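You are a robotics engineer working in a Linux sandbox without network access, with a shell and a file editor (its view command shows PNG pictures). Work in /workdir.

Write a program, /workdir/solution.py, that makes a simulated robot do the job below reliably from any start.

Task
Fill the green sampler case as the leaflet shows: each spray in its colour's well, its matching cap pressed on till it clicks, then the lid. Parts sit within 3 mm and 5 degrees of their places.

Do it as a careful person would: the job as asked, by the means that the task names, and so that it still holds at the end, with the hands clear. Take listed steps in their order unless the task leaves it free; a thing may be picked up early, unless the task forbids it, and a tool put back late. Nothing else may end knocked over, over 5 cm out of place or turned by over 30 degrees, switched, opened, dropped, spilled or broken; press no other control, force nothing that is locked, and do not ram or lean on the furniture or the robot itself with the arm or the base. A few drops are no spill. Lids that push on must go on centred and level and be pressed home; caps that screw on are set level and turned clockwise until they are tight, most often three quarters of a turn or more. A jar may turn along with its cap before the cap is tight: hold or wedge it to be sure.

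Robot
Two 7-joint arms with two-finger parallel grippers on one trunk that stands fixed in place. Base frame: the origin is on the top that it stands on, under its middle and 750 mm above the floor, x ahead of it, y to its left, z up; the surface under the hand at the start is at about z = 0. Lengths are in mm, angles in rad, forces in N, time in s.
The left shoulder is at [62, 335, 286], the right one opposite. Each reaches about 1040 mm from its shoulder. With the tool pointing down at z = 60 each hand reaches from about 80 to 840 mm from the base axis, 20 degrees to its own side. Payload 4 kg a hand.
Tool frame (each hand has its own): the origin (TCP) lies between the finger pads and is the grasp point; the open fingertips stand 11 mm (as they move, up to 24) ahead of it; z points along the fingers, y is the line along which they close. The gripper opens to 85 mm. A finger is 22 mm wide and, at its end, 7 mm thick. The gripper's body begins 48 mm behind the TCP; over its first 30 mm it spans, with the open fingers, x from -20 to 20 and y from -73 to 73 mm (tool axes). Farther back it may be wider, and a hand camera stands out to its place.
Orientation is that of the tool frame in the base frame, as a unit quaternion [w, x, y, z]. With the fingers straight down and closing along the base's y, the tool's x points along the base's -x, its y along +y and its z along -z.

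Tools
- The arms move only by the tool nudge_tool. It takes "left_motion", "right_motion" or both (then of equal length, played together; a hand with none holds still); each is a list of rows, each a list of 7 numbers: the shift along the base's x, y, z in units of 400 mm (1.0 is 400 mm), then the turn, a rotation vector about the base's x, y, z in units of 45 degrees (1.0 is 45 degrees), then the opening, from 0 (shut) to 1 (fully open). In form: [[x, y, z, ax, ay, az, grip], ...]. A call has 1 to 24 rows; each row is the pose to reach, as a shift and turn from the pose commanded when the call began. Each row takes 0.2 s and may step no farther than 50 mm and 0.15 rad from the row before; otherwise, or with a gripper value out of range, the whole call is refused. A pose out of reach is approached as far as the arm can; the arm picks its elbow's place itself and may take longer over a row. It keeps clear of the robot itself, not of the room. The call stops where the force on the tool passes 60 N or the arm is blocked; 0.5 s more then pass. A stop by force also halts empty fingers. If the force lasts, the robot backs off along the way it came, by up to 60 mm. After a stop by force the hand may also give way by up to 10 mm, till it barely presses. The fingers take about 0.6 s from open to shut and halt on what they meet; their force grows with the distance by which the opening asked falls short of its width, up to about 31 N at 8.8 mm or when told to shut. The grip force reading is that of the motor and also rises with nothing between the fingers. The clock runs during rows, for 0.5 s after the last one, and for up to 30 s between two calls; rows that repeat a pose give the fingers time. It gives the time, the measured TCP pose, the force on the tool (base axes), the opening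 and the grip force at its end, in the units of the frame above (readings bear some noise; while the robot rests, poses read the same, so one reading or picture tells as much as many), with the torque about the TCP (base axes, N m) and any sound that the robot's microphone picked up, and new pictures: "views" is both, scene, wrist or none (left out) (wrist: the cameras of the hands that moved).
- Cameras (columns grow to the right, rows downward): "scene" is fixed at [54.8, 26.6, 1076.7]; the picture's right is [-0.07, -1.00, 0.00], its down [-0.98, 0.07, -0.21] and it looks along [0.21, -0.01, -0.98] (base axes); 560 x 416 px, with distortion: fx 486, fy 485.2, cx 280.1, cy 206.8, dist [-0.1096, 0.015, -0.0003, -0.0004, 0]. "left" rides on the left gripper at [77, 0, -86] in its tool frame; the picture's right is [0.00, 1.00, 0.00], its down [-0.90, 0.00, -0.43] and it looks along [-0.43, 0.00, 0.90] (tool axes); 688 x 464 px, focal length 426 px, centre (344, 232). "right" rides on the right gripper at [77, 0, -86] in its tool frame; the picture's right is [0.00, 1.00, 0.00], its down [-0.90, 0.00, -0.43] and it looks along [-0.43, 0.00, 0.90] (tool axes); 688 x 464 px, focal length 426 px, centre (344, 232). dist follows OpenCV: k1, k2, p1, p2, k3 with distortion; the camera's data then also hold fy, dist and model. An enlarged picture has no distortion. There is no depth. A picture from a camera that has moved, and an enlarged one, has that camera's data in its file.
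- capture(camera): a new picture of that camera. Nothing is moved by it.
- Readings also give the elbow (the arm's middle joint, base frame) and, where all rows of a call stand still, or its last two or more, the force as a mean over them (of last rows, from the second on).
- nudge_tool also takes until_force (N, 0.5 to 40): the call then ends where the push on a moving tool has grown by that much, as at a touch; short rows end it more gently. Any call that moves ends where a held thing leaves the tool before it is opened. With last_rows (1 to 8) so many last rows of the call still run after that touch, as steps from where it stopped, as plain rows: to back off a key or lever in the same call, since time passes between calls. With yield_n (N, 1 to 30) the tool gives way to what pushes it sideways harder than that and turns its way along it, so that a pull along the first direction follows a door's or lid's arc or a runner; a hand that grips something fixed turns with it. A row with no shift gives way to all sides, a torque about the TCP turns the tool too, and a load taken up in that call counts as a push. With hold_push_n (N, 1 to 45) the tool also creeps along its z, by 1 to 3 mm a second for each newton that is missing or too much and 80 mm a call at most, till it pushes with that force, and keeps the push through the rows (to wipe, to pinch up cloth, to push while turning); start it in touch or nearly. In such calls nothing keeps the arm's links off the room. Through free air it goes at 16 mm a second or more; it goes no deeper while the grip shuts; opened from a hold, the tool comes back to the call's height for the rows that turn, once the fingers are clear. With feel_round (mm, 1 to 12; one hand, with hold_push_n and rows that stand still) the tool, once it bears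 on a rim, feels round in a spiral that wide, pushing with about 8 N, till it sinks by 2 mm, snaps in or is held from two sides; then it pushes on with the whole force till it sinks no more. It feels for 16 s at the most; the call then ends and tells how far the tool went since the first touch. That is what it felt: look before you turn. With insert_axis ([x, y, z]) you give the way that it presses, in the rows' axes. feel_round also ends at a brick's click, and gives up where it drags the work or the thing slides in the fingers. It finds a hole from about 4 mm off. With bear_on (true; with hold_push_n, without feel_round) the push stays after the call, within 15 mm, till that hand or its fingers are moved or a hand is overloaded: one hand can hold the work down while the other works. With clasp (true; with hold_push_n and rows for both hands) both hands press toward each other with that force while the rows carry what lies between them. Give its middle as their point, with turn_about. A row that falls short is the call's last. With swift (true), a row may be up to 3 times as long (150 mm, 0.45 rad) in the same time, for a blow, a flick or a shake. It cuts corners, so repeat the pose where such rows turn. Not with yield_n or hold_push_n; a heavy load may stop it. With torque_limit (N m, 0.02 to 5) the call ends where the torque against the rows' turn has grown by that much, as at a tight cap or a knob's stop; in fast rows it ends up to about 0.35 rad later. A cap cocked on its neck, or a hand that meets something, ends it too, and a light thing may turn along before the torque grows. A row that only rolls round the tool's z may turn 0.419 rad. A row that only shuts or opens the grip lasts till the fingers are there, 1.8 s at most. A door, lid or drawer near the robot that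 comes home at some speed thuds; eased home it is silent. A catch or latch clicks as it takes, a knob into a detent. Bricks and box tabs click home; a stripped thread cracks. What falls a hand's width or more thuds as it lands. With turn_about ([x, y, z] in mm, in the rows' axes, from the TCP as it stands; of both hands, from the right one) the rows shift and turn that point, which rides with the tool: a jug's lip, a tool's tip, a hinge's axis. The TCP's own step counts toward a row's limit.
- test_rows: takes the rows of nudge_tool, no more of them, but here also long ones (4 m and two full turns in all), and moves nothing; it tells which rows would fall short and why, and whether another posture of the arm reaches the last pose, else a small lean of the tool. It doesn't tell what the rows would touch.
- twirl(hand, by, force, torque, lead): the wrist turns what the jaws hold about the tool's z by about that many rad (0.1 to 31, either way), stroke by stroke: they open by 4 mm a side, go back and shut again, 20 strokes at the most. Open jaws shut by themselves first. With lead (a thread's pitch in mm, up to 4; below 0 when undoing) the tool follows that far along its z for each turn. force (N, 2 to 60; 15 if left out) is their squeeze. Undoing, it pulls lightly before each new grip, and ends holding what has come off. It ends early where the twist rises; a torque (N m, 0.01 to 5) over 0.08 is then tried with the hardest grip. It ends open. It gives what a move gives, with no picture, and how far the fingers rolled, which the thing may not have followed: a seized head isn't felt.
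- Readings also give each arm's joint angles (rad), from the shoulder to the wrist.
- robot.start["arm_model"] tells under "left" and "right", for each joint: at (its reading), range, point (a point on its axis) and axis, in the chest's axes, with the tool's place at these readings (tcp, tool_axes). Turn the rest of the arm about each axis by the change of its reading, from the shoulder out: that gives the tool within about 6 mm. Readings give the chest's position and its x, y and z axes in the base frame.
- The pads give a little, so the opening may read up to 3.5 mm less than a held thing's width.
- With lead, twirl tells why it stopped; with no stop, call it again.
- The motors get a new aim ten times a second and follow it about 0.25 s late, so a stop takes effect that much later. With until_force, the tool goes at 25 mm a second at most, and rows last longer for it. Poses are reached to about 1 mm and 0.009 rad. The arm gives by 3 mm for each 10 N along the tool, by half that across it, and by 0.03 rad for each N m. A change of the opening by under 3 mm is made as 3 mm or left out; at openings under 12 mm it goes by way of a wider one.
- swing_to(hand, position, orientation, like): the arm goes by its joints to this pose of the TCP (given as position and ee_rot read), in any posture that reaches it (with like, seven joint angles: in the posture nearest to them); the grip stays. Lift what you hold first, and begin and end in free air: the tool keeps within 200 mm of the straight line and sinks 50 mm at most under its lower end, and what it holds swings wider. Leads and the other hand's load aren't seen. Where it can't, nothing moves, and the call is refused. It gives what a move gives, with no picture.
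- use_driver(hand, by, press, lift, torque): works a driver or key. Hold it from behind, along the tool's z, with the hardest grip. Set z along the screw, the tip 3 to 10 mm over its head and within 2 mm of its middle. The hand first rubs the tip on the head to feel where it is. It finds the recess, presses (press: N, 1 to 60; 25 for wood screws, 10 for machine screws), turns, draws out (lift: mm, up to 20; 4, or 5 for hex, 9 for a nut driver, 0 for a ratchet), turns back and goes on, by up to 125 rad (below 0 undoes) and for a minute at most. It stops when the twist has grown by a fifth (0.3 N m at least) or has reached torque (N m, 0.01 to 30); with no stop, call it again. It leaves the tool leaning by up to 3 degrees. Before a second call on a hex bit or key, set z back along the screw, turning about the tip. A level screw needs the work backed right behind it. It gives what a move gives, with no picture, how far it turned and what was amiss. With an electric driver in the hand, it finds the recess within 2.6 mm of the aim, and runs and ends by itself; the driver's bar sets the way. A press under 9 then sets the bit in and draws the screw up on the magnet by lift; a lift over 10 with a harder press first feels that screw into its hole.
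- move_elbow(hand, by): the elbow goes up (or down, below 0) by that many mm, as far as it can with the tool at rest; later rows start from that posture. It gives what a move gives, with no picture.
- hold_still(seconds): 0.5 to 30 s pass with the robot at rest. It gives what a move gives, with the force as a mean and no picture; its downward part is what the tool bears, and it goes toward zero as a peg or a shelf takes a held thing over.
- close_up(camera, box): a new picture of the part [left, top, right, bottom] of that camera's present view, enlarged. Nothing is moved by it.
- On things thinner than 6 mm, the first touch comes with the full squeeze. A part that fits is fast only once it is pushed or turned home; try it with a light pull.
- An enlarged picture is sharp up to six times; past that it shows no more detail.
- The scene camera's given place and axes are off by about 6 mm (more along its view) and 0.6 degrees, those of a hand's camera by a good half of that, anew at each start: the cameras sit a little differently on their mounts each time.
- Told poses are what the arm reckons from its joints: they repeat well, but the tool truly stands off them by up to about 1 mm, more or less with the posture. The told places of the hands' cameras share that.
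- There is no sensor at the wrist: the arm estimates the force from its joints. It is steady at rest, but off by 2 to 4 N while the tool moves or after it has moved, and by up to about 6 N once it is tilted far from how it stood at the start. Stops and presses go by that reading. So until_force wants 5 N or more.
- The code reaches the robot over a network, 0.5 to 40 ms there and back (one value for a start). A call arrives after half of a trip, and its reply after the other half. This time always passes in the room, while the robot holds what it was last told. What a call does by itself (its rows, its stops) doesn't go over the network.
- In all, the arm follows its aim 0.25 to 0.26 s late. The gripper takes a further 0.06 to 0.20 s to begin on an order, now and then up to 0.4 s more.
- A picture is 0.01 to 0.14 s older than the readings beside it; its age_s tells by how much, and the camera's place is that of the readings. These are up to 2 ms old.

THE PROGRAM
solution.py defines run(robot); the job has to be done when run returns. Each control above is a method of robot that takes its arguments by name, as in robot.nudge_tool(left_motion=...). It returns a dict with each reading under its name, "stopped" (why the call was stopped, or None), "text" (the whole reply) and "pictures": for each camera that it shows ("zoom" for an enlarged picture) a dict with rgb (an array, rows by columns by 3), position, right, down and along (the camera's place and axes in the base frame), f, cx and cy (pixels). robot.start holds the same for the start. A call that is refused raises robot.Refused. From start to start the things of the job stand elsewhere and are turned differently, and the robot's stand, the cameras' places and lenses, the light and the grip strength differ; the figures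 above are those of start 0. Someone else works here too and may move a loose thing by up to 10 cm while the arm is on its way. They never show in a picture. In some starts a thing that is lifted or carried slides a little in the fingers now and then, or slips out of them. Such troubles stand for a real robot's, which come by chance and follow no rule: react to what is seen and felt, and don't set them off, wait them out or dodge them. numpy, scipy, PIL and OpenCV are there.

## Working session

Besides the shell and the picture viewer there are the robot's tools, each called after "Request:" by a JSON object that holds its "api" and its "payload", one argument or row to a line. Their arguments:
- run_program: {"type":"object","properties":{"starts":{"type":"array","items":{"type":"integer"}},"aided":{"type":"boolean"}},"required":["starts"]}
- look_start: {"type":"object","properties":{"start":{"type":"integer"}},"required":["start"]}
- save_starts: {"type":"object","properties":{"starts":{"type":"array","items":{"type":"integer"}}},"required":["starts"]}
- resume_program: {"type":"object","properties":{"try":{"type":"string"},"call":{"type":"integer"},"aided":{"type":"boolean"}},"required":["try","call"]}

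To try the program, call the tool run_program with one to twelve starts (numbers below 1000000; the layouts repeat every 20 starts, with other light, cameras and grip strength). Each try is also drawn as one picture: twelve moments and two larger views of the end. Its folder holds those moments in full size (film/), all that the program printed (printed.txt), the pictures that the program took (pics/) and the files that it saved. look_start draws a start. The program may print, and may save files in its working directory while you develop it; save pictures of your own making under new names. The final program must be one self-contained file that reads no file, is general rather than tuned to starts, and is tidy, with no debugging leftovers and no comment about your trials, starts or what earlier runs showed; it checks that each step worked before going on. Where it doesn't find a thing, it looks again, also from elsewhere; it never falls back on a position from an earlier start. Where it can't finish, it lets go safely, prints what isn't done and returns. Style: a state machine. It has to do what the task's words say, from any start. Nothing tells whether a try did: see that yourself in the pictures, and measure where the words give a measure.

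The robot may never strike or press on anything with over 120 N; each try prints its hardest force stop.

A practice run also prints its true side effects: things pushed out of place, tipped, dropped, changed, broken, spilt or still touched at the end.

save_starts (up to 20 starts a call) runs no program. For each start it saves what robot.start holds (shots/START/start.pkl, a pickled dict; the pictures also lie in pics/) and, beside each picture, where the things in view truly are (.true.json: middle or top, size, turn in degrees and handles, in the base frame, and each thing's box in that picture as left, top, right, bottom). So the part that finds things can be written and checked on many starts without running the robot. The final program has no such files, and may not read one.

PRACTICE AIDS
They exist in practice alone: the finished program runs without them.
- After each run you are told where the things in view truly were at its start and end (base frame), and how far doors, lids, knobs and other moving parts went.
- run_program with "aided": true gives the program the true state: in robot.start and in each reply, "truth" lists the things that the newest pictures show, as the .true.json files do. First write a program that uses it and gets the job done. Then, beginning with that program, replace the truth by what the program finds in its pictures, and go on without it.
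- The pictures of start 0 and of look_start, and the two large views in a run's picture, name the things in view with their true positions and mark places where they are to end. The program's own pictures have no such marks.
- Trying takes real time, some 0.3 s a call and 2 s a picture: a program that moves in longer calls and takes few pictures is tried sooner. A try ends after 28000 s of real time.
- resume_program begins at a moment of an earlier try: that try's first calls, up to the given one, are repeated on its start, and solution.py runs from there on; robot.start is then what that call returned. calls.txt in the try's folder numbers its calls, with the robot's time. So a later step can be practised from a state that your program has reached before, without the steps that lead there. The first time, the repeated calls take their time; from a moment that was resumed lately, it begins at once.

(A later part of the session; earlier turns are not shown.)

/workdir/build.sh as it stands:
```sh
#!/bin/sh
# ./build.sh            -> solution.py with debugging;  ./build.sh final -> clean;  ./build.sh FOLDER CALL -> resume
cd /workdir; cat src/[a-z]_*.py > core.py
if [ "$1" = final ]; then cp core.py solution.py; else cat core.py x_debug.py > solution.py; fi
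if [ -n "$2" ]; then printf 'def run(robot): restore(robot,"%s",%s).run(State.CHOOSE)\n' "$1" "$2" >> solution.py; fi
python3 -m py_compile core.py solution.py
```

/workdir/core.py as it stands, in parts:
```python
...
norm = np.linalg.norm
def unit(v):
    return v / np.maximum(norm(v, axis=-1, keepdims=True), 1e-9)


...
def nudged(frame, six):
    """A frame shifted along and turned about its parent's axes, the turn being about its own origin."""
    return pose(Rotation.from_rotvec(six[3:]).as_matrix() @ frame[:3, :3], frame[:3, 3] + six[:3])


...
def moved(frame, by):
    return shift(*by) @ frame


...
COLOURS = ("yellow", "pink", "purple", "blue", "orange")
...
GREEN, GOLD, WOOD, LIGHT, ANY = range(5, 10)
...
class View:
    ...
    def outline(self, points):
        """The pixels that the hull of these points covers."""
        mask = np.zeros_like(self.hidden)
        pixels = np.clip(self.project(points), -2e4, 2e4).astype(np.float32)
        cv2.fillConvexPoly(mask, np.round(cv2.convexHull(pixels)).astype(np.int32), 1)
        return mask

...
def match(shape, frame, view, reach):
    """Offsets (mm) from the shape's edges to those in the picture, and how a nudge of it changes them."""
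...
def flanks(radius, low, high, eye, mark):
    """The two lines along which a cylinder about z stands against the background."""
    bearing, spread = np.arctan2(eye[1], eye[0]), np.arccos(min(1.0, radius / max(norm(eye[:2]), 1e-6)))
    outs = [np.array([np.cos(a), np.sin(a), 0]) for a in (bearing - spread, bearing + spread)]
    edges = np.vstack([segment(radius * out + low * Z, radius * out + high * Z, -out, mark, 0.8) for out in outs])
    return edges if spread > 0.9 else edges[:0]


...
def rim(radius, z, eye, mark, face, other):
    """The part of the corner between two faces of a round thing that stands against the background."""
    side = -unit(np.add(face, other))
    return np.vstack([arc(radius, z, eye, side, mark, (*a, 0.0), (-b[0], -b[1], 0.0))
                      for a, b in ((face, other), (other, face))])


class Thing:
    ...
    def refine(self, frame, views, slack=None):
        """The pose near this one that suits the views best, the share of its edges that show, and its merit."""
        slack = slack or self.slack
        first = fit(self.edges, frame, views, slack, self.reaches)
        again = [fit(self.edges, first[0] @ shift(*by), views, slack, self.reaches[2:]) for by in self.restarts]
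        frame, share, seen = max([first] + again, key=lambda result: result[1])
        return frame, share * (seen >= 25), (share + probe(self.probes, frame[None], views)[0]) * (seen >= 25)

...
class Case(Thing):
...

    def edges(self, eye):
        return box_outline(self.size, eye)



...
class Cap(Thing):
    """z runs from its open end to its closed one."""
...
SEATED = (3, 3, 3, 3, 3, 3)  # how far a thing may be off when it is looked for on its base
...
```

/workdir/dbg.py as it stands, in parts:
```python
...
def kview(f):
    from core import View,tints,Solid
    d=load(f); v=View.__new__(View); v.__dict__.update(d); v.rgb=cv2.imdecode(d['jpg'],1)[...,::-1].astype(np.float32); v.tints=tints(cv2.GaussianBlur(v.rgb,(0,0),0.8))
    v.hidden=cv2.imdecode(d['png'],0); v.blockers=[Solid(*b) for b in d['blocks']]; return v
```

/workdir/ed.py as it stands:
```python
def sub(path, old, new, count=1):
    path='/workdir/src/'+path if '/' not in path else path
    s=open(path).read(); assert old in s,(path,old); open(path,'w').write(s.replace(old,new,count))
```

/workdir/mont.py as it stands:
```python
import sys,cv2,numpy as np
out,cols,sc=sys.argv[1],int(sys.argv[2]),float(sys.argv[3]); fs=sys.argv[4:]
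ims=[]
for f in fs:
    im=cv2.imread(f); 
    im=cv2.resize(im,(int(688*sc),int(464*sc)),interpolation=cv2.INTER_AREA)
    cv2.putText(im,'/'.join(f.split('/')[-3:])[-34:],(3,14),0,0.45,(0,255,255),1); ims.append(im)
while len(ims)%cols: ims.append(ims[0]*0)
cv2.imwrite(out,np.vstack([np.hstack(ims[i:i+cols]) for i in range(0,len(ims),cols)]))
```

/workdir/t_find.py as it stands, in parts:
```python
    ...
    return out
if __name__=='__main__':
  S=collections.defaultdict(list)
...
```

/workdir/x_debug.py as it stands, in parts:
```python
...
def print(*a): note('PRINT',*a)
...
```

View /workdir/my/m.png

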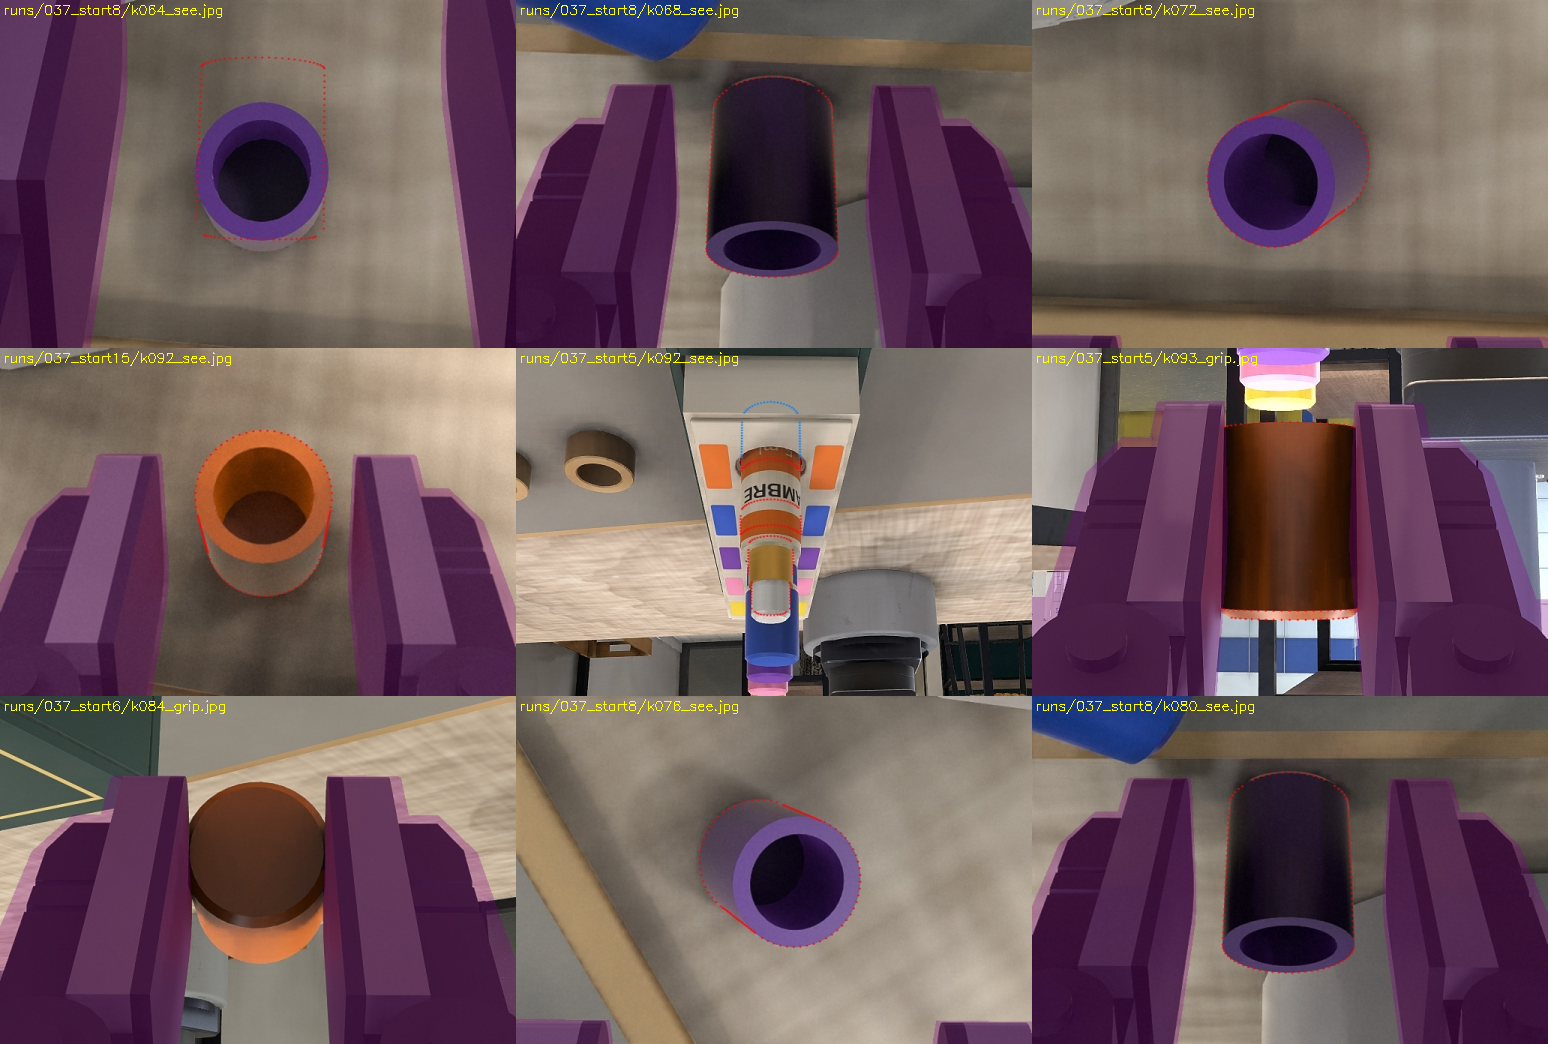

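```bash
cd /workdir && sed -n '/^5[5-9][0-9] /,/LID\|lid/p' runs/037_start6/log.txt | cut -c1-150 | head -60; grep -B8 -A3 "did not go home" runs/037_start10/log.txt | cut -c1-150; grep -B5 -A3 "out of reach" runs/037_start3/log.txt | cut -c1-150; cat dbg.py; python3 mont.py my/m.png 3 0.75 runs/037_start8/k063*.jpg runs/037_start8/k08[5678]*.jpg runs/037_start6/k083*.jpg
```

```text
552 VERIFY blue cap #310
552   see blue cap 0.84 1.12 [  0.4  -1.3   0.5   0.2   0.5 -14.8] err [-0.1 -1.  -1.1] k080
552 INSPECT orange cap #311
571   see orange cap 0.91 1.20 [ 0.9 -1.  -0.4 -0.1 -0.1 -0.4] err [ 0.3 -0.6  0.1] k081
571   bore 0.00 [ 0.8 -0.5  0. ]
571 PICK orange cap #319
571   plan right lean 50 1.27 rest [280.    0.   17.5] [-0.5  0.9  0. ] cpu 2
575   see orange cap 0.90 1.16 [-0.2 -0.1 -0.1 -0.1 -0.1  0. ] err [ 0.7 -1.1 -0.2] k082
580   see orange cap 0.72 1.01 [ 0.3  0.3 -0.3  0.1  0.1 -0. ] err [ 1.  -0.8 -0.5] k083
585   NOGRIP 0.00 0 [0. 0. 0. 0. 0. 0.] 16.30 err [ 0.5 -1.  -1.6] k084
585 PRINT Trouble: the orange cap sits badly in the fingers.
585 RECOVER orange cap #328
590   NOGRIP 0.00 0 [0. 0. 0. 0. 0. 0.] 16.30 err [ 0.5 -0.9 -1.6] k085
590 PRINT Trouble: the orange cap sits badly in the fingers.
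590 RECOVER orange cap #330
595 SET_DOWN orange cap #331
602   grip 1.00 26 [-4.  -0.1  2.1 -0.  -6.1 -0. ] 16.30 err [ 1.2 -3.2 -0.1] k086
611   see orange cap 0.98 1.35 [-2.2  4.5 -0.7  0.2  0.1  0.5] err [-0.2  0.5 -0.2] k087
611 PICK orange cap #339
611   plan right lean 42 1.79  cpu 1
624   see orange cap 0.79 1.31 [ 1.1 -0.8  0.2 -0.  -0.  -0. ] err [ 0.9 -0.3  0. ] k088
630   see orange cap 0.70 1.38 [-0.3 -0.  -0.3  0.   0.   0.8] err [ 0.6 -0.3 -0.3] k089
635   grip 1.00 63 [ 0.7  0.  -0.4 -0.2 -0.1  0.5] 16.30 err [ 0.2 -0.4  0.2] k090
635 PLACE orange cap #351
646   see orange spray 0.91 1.63 [ 0.4  0.2  0.4 -0.4 -0.7  0. ] err [ 0.6 -0.2 -1.3] k091 k092
649   grip 0.84 57 [ 3.1 -0.4 -4.8 -0.1  1.3  0.2] 16.30 err [-4.5  3.   0.6] k093
652   seat False [ -4.1  -0.6  17.1   0.2 -10.   -0.1] [-0.3  1.1  3.9]
652 PRINT Trouble: the orange cap did not go home.
652 RECOVER orange cap #361
654   grip 1.00 63 [-3.2  0.5  4.9  0.1 -1.3 -0.3] 16.30 err [-0.3  0.3 -1.1] k094
654 PLACE orange cap #363
658   see orange spray 0.90 1.63 [-0.   0.3  0.   0.  -0.   0. ] err [-0.4 -1.  -1.3] k095 k096
661   grip 0.98 61 [ 1.  -0.5 -1.1  0.3  0.2 -0.5] 16.30 err [-1.9 -0.1 -0.6] k097
669   seat False [ 0.4  0.2  7.  -0.1 -0.1 -0.3] [0.9 0.5 3.3]
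669 PRINT Trouble: the orange cap did not go home.
669 RECOVER orange cap #374
670   grip 1.00 62 [-0.9  0.6  1.  -0.2 -0.3  0.5] 16.30 err [-0.2 -0.3 -0.4] k098
670 PLACE orange cap #376
676   see orange spray 0.89 1.61 [ 0.2 -0.4  0.2  0.2 -0.5  0. ] err [-0.2 -0.3 -1. ] k099 k100
679   grip 1.00 63 [ 0.  -0.   0.   0.  -0.1 -0. ] 16.30 err [-0.5 -0.8 -0.4] k101
688 heard snap
688   felt 20 h -0.53
689   seat True [-1.1 -2.2 -0.1 -0.2  1.4 -0.5] [ 0.1 -0.9  7.3]
692 VERIFY orange cap #389
692   see orange cap 1.00 1.34 [  0.3  -0.9   0.3   1.3   0.8 -94.5] err [ 0.  -0.9 -0.8] k102
692 PICK lid #390
630   plan right lean 35 1.92  cpu 0
648   see blue cap 0.79 1.48 [ 0.5  0.  -0.2 -0.  -0.   0.4] err [-0.3  0.1 -0.1] k086
654   see blue cap 0.67 1.14 [-0.5  0.  -0.3 -0.  -0.  -0.4] err [-0.8  0.1 -0.4] k087
660   grip 1.00 61 [ 0.9 -0.  -0.5  0.2  0.3 -0.3] 16.40 err [-0.5  0.5 -0.4] k088
660 PLACE blue cap #354
672   see blue spray 0.90 1.35 [-0.1  1.  -0.9 -1.1 -0.7 -0. ] err [ 0.2 -0.5 -1.2] k089 k090
675   grip 1.00 62 [-0.2 -0.  -1.  -0.1  0.5  0.1] 16.40 err [-0.   0.9 -0. ] k091
682   seat False [-0.4 -0.2  6.7 -0.3 -2.  -0. ] [0.9 0.8 4.7]
682 PRINT Trouble: the blue cap did not go home.
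682 RECOVER blue cap #368
684   grip 1.00 62 [-0.  0.  0. -0.  0.  0.] 16.40 err [-0.4  0.5 -0.1] k092
684 PLACE blue cap #370
534 INSPECT blue cap #299
552   see blue cap 0.78 1.07 [ 0.3  0.2 -0.2  0.  -0.  -1.2] err [ 0.6  1.1 -0.7] k075
552   bore 1.00 [-0.5 -0.9  0. ]
552 PICK blue cap #305
552   plan right lean 25 2.80  cpu 0
570 PRINT Trouble: the right arm stopped short (out of reach).
570 RECOVER blue cap #310
571 PICK blue cap #312
571   plan right lean 90 1.73 rest [200.    0.   17.5] [0.9 0.5 0. ] cpu 1
import pickle,cv2,numpy as np
def load(f): return pickle.load(open(f,'rb'))
def draw(view,items,k=1,gamma=1.0):
    "items: (shape, frame, bgr)"
    from core import apply,inv
    im=(255*(view.rgb[...,::-1]/255)**gamma).astype(np.uint8)
    im[view.hidden>0]=(im[view.hidden>0]*0.6+np.array([60,0,60])).astype(np.uint8)
    im=cv2.resize(im,None,fx=k,fy=k,interpolation=cv2.INTER_CUBIC)
    for shape,T,col in items:
        e=shape(apply(inv(T),view.eye)); 
        for u,v in (view.project(apply(T,e[:,:3]))+.5)*k-.5:
            if abs(u)<1e4 and abs(v)<1e4: cv2.circle(im,(int(round(u*16)),int(round(v*16))),12,col,-1,cv2.LINE_AA,4)
    return im
def tile(ims,cols,out):
    h=max(i.shape[0] for i in ims); w=max(i.shape[1] for i in ims)
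    ims=[cv2.copyMakeBorder(i,0,h-i.shape[0],0,w-i.shape[1],0) for i in ims]
    while len(ims)%cols: ims.append(ims[0]*0)
    cv2.imwrite(out,np.vstack([np.hstack(ims[i:i+cols]) for i in range(0,len(ims),cols)]))
def view(f):
    from core import View,tints
    d=load(f); v=View.__new__(View); v.__dict__.update(d); v.blockers=d.get("blockers",[]); v.rgb=v.rgb.astype(np.float32); v.tints=tints(cv2.GaussianBlur(v.rgb,(0,0),0.8)); return v
def kview(f):
    from core import View,tints,Solid
    d=load(f); v=View.__new__(View); v.__dict__.update(d); v.rgb=cv2.imdecode(d['jpg'],1)[...,::-1].astype(np.float32); v.tints=tints(cv2.GaussianBlur(v.rgb,(0,0),0.8))
    v.hidden=cv2.imdecode(d['png'],0); v.blockers=[Solid(*b) for b in d['blocks']]; return v
```

View /workdir/my/m.png

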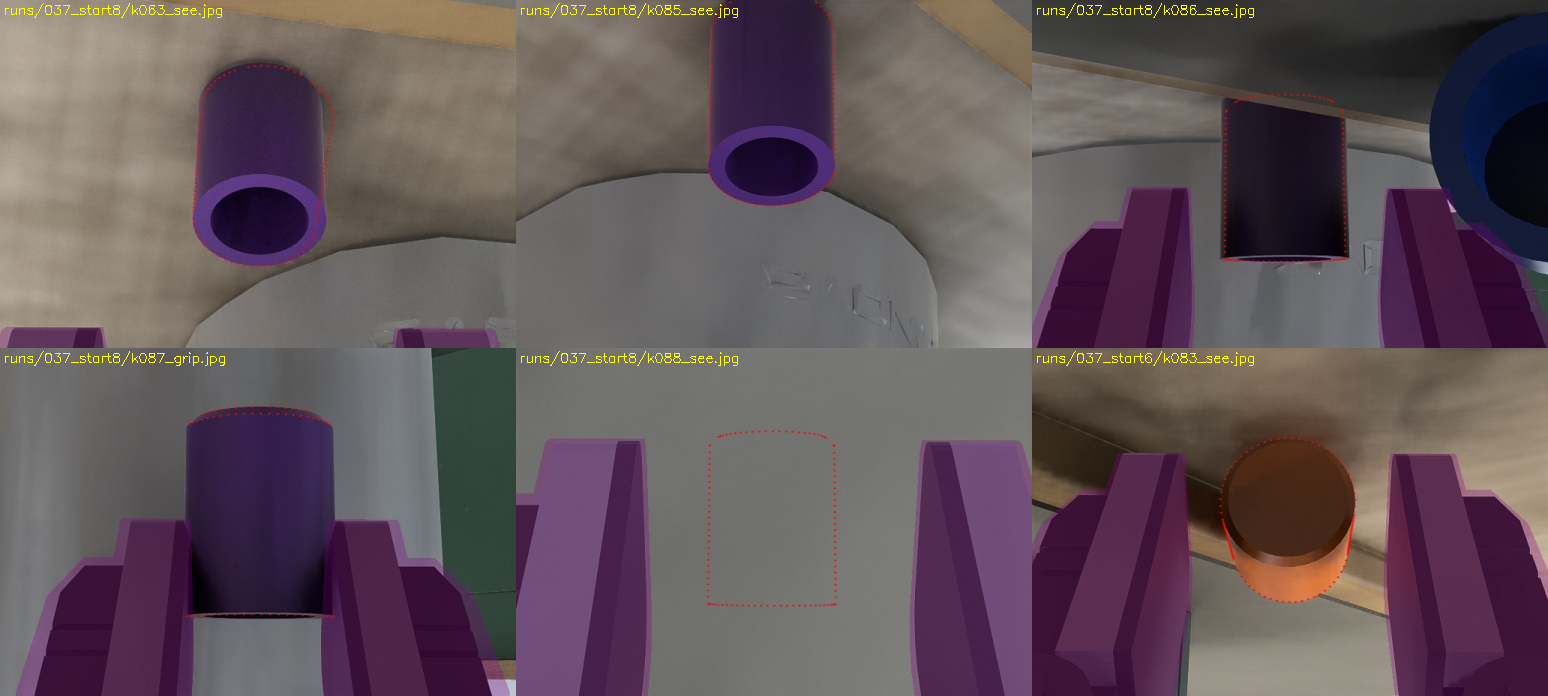

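```bash
cd /workdir && python3 mont.py my/m.png 3 0.75 runs/037_start6/k09[03478]*.jpg runs/037_start6/k086*.jpg; grep -h "  grip" runs/03[5-7]*/log.txt | awk '{print $3}' | sort | uniq -c | tr '\n' ' '; grep -hE "  (see|UNSEEN) .* cap" runs/03[5-7]*/log.txt | wc -l
```

```text
      1 0.64       2 0.66       1 0.67       1 0.68       3 0.69       2 0.70       3 0.71       2 0.74       1 0.77       1 0.78       3 0.79       3 0.80       2 0.81       2 0.83       4 0.84       2 0.85       2 0.86       5 0.88       4 0.89       7 0.90       3 0.91       6 0.92      16 0.93      25 0.94      46 0.95      50 0.96      63 0.97      86 0.98      50 0.99     197 1.00 440
```

View /workdir/my/m.png

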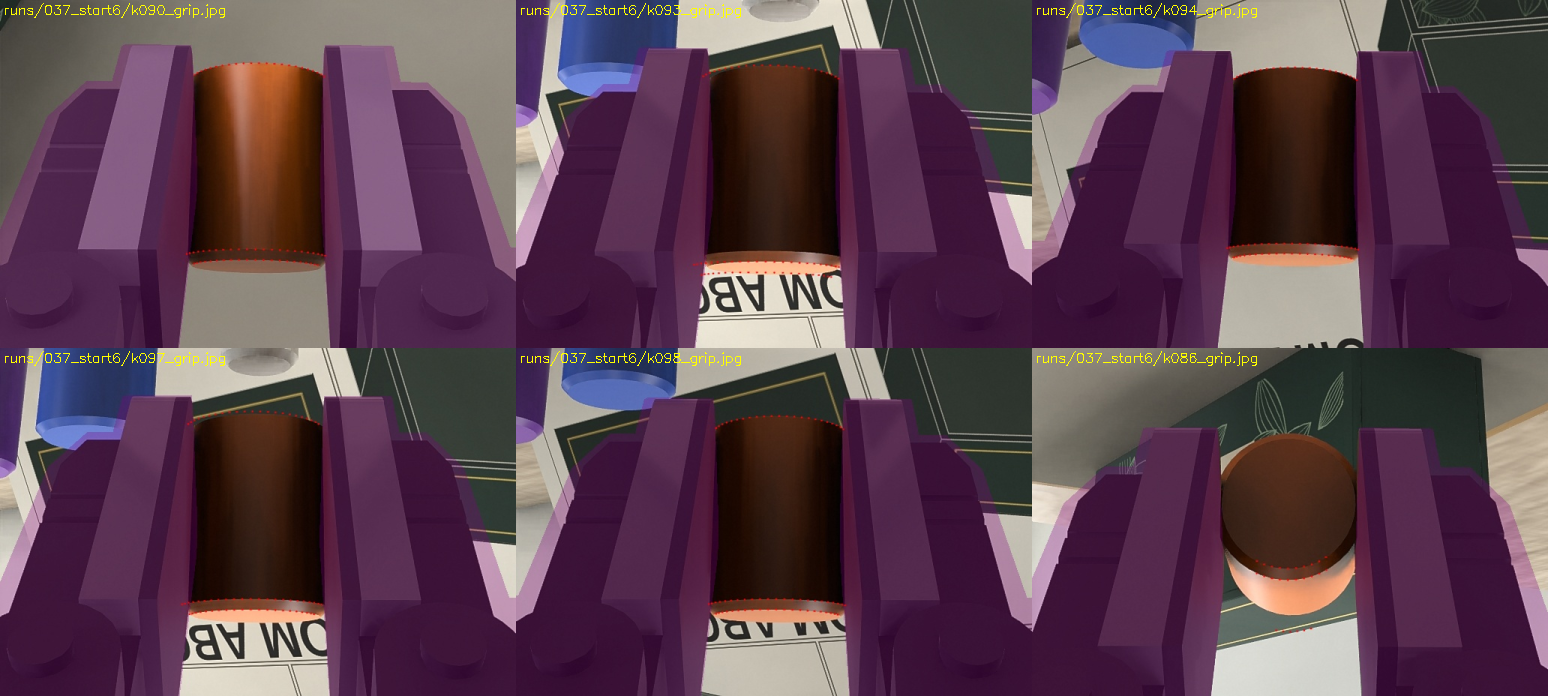

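```bash
cd /workdir && cat > t_caps.py <<'E'
# offline: table caps
import re,glob,sys,numpy as np
from core import *
from dbg import kview
np.set_printoptions(precision=1,suppress=True,linewidth=200)
rows=[]
for lg in sorted(glob.glob('runs/03[5-9]_*/log.txt')):
    st=''
    for l in open(lg):
        w=l.split()
        if w[1].isupper() and w[1] not in('UNSEEN','PRINT','NOGRIP','REFUSED','STOP','NOT'): st=w[1]
        m=re.match(r'\d+ +(see|UNSEEN) (\w+) cap (\S+) (\S+) \[(.*?)\] err \[(.*?)\] (k\d+)',l)
        if m: rows.append((glob.glob(lg[:-7]+m[7]+'*.pkl')[0],st,m[2],float(m[3]),float(m[4]),np.array(m[5].split(),float),np.array(m[6].split(),float)))
rng=np.random.default_rng(0)
if __name__=='__main__':
  out=[]
  for f,st,col,sh,me,d,err in rows[int(sys.argv[1])::2]:
    v=kview(f); cap=Cap(COLOURS.index(col)); F=v.frame
    start=nudged(F,-d/np.r_[1,1,1,57.3,57.3,57.3]) if st!='VERIFY' else F
    g,s,m=cap.refine(start,[v],SEATED if st=='VERIFY' else None)
    e=err+g[:3,3]-F[:3,3]
    off=max((cap.refine(moved(F,o),[v])[1:] for o in (24*unit(v.camera[:3,0]*(1,1,0)),-24*unit(v.camera[:3,1]*(1,1,0)))),key=lambda r:r[1])
    out.append((sh,me,norm(err[:2]),s,m,norm(e[:2]),*off))
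    if s<0.7 or m<0.95 or norm(e[:2])>2.6 or off[1]>0.6: print(f[5:22],f[-12:-8],st,col,sh,me,err,'->',round(s,2),round(m,2),e,'off',np.round(off,2).tolist())
  o=np.array(out); o=o[o[:,2]<10]; np.set_printoptions(precision=2); print(np.percentile(o,[2,10,50,90,98],axis=0))
E
python3 - <<'E'
from ed import sub
sub('d_things.py','''    def edges(self, eye):
        return np.vstack([flanks(8.5, -10.5, 9.5, eye, self.mark), rim(8.5, -11, eye, self.mark, (0, -1), (1, 0)),
                          rim(8.5, 10, eye, self.mark, (1, 0), (1, 1)), rim(7.5, 11, eye, self.mark, (1, 1), (0, 1))])
''','''    def outline(self, eye, mark):
        return np.vstack([flanks(8.5, -10.5, 9.5, eye, mark), rim(8.5, -11, eye, mark, (0, -1), (1, 0)),
                          rim(8.5, 10, eye, mark, (1, 0), (1, 1)), rim(7.5, 11, eye, mark, (1, 1), (0, 1))])

    def edges(self, eye):
        """Its glossy side may mirror the table, so plain edges count as well as coloured ones."""
        return np.vstack([self.outline(eye, self.mark), self.outline(eye, ANY)])
''')
E
./build.sh; (python3 t_caps.py 0 > my/p1.txt & python3 t_caps.py 1 > my/p2.txt; wait; cat my/p1.txt my/p2.txt)
```

```text
037_start10/k054_ k054 VERIFY yellow 1.0 1.46 [-0.4 -1.1 -0.7] -> 0.98 1.44 [-0.4 -1.1 -0.7] off [0.45, 0.7]
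037_start11/k042_ k042 INSPECT yellow 0.94 1.35 [1.9 2.4 0. ] -> 0.95 1.36 [ 1.9  2.4 -0. ] off [0.04, 0.01]
037_start11/k070_ k070 PICK purple 0.51 1.14 [ 1.   3.6 -1. ] -> 0.51 1.09 [ 0.5  0.  -0.8] off [0.3, 0.6]
037_start11/k106_ k106 VERIFY orange 0.85 1.28 [-0.2 -1.6 -1.6] -> 0.89 1.32 [-0.2 -1.6 -1.6] off [0.43, 0.65]
037_start15/k061_ k061 SET_DOWN pink 1.0 1.49 [-2.1 -1.6 -0.1] -> 1.0 1.49 [-2.1 -1.6 -0.1] off [0.3, 0.46]
037_start15/k096_ k096 PICK orange 0.54 0.8 [-5.5  2.6 -0.1] -> 0.59 0.86 [-2.   0.8 -0.1] off [0.4, 0.67]
037_start15/k100_ k100 PICK orange 0.89 1.58 [-2.5 -0.8  0.4] -> 0.96 1.64 [-2.5 -0.8  0.5] off [0.0, -0.07]
037_start5/k074_s k074 PICK purple 0.44 0.93 [-0.4 -0.6 -1.4] -> 0.68 1.17 [-0.3 -0.6 -1.2] off [0.0, -0.0]
037_start5/k090_s k090 PICK orange 0.75 1.48 [-0.6 -3.3 -0.8] -> 0.76 1.49 [-0.6 -3.3 -0.8] off [0.0, -0.07]
037_start8/k063_s k063 INSPECT purple 0.57 0.89 [-1.2 -1.1 -2.5] -> 0.67 0.97 [-0.9 -0.8 -2.3] off [0.01, -0.02]
037_start8/k072_s k072 INSPECT purple 0.47 0.71 [ 0.7 -0.6 -0.1] -> 0.69 0.93 [ 0.7 -0.5 -0. ] off [0.0, -0.0]
037_start8/k088_s k088 SET_DOWN purple 0.0 -0.02 [-59.   32.    7.5] -> 0.0 -0.02 [-59.   32.    7.5] off [0.0, -0.05]
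[[ 0.47  0.74  0.14  0.67  0.96  0.19  0.   -0.09]
 [ 0.55  0.99  0.32  0.74  1.15  0.37  0.   -0.07]
 [ 0.98  1.41  0.92  0.99  1.47  0.9   0.11  0.04]
 [ 1.    1.69  1.99  1.    1.71  1.68  0.31  0.46]
 [ 1.    1.73  3.34  1.    1.73  2.63  0.43  0.62]]
037_start11/k069_ k069 PICK purple 0.61 0.96 [ 0.4 -0.7 -0.5] -> 0.44 0.71 [-0.1 -3.4 -0.2] off [0.04, 0.01]
037_start11/k073_ k073 SET_DOWN purple 0.34 0.99 [-1.9 -0.1  0.4] -> 0.3 0.57 [-5.1 -2.   0.5] off [0.0, -0.05]
037_start3/k074_s k074 VERIFY purple 1.0 1.36 [ 0.   0.3 -0.8] -> 1.0 1.36 [ 0.   0.3 -0.8] off [0.35, 0.64]
037_start3/k090_s k090 PICK orange 0.0 -0.02 [ 88.3 -30.4  -0.8] -> 0.02 -0.0 [ 90.3 -30.   -0.8] off [0.07, 0.03]
037_start5/k069_s k069 PICK purple 0.0 -0.02 [-59.2  27.2  -1.1] -> 0.03 0.0 [-58.6  27.8  -1.2] off [0.09, -0.02]
037_start5/k081_s k081 PICK blue 0.87 1.6 [ 0.9 -2.6 -0.8] -> 0.87 1.6 [ 0.9 -2.6 -0.7] off [0.0, -0.08]
037_start5/k087_s k087 VERIFY blue 0.99 1.62 [-2.3  0.6  0.1] -> 0.99 1.62 [-1.2  0.4  0.5] off [0.35, 0.64]
037_start5/k089_s k089 PICK orange 0.76 1.49 [-1.  -3.1 -1. ] -> 0.77 1.49 [-1.  -3.1 -1. ] off [0.0, -0.07]
037_start6/k056_s k056 PICK pink 0.0 -0.02 [74.1 31.4 -1. ] -> 0.0 -0.02 [72.4 31.7 -1. ] off [0.02, -0.02]
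037_start6/k080_s k080 VERIFY blue 0.84 1.12 [-0.1 -1.  -1.1] -> 0.92 1.21 [-0.1 -0.8 -1. ] off [0.39, 0.67]
037_start8/k064_s k064 PICK purple 0.17 0.44 [-3.7 -1.1 -2.4] -> 0.17 0.44 [-3.7 -1.1 -2.4] off [0.0, -0.0]
037_start8/k074_s k074 INSPECT purple 0.47 0.71 [ 0.8 -0.9 -0.1] -> 0.69 0.92 [ 0.8 -0.8  0. ] off [0.0, -0.0]
037_start8/k080_s k080 PICK purple 0.49 0.7 [ 0.5 -0.5 -1.2] -> 0.74 0.91 [ 0.6 -0.5 -1.1] off [0.18, 0.11]
037_start8/k086_s k086 PICK purple 0.45 0.94 [-5.8 -6.3 -0.5] -> 0.46 0.84 [ 0.3 -0.8 -0.1] off [0.25, 0.37]
[[ 0.45  0.71  0.14  0.45  0.77  0.14  0.   -0.08]
 [ 0.56  1.    0.3   0.77  1.17  0.31  0.   -0.05]
 [ 0.98  1.4   0.81  0.99  1.49  0.79  0.05  0.  ]
 [ 1.    1.69  1.91  1.    1.69  1.91  0.28  0.46]
 [ 1.    1.73  3.02  1.    1.73  3.38  0.39  0.61]]
```

```bash
cd /workdir && python3 mont.py my/m.png 3 0.75 runs/037_start11/k0{69,70,73}*.jpg runs/037_start15/k096*.jpg runs/037_start5/k0{89,74}*.jpg; grep -A22 "INSPECT purple" runs/037_start11/log.txt | cut -c1-130;  grep -A12 "INSPECT orange" runs/037_start5/log.txt | cut -c1-130
```

```text
473 INSPECT purple cap #272
483   see purple cap 0.48 0.77 [-0.2 -0.1  0.   0.  -0.  -0. ] err [0.1 0.4 0. ] k068
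483   bore 1.00 [-0. -0. -1.]
483 PICK purple cap #276
483   plan right lean 130 1.37 rest [360.  120.   17.5] [ 0.5 -0.9  0. ] cpu 3
491   see purple cap 0.61 0.96 [-0.1 -1.1 -0.4 -0.  -0.2  0.2] err [ 0.4 -0.7 -0.5] k069
496   see purple cap 0.51 1.14 [ 0.7  4.3 -0.6 -0.2 -0.1 -0.3] err [ 1.   3.6 -1. ] k070
503   grip 0.98 59 [ 2.5 -0.  -3.5 -0.   0.7  0.1] 16.60 err [-0.4 -0.1 -0.8] k071
503 SET_DOWN purple cap #287
508   grip 0.95 57 [ 0.1 -0.  -0.4  0.2 -1.1 -0.5] 16.60 err [-0.9  0.3  1. ] k072
514   felt 6 h -73.13
517   see purple cap 0.34 0.99 [ 1.1  1.9 -0.1 -0.2 -0.1  0.1] err [-1.9 -0.1  0.4] k073
517 PICK purple cap #294
517   plan right lean 42 1.26  cpu 1
538   see purple cap 0.79 1.52 [ 2.   1.6  0.2 -0.  -0.  -0.3] err [0.1 1.5 0.6] k074
543   see purple cap 0.59 1.28 [ 0.1 -0.5 -0.2  0.   0.  -1.6] err [0.2 1.  0.4] k075
549   grip 1.00 63 [ 1.6  0.   0.2  0.4  0.4 -0.9] 16.30 err [-0.4  1.1 -0.1] k076
549 PLACE purple cap #308
559   see purple spray 0.92 1.64 [ 0.9 -1.  -0.7 -1.  -0.6 -0. ] err [-0.2 -0.  -1.8] k077 k078
562   grip 1.00 63 [-0.  -0.   0.1 -0.   0.   0.1] 16.30 err [-0.3  0.2 -0.8] k079
572 heard snap
572   felt 20 h 0.12
573   seat True [ 0.  -0.7  0.4 -0.   0.2 -0. ] [-1.8 -0.1 10.3]
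621 INSPECT orange cap #345
629   see orange cap 1.00 1.36 [ 0.5  0.  -0.5 -0.2 -0.2  0.2] err [ 0.1 -1.5 -1.1] k088
629   bore 1.00 [-0.7  0.7 -0. ]
629 PICK orange cap #348
629   plan left lean 52 1.50  cpu 1
645   see orange cap 0.76 1.49 [-1.1 -1.7  0.2  0.   0.   0. ] err [-1.  -3.1 -1. ] k089
651   see orange cap 0.75 1.48 [ 0.5 -0.2  0.3 -0.  -0.  -0.2] err [-0.6 -3.3 -0.8] k090
657   grip 1.00 61 [ 1.2  0.1 -2.6  0.  -0.8 -0.1] 16.30 err [ 0.6 -2.2  2.3] k091
657 PLACE orange cap #363
662   UNSEEN orange spray 0.36 0.63 [ 1.1  0.3  0.8 -0.1 -0.9  0. ] err [ 0.6  0.6 -0.9] k092
662 PRINT Trouble: the orange spray is not where it was.
662 RECOVER orange cap #365
663   grip 1.00 61 [ 0.1 -0.1 -0.   0.   0.1 -0. ] 16.30 err [-0.5  0.6  1. ] k093
```

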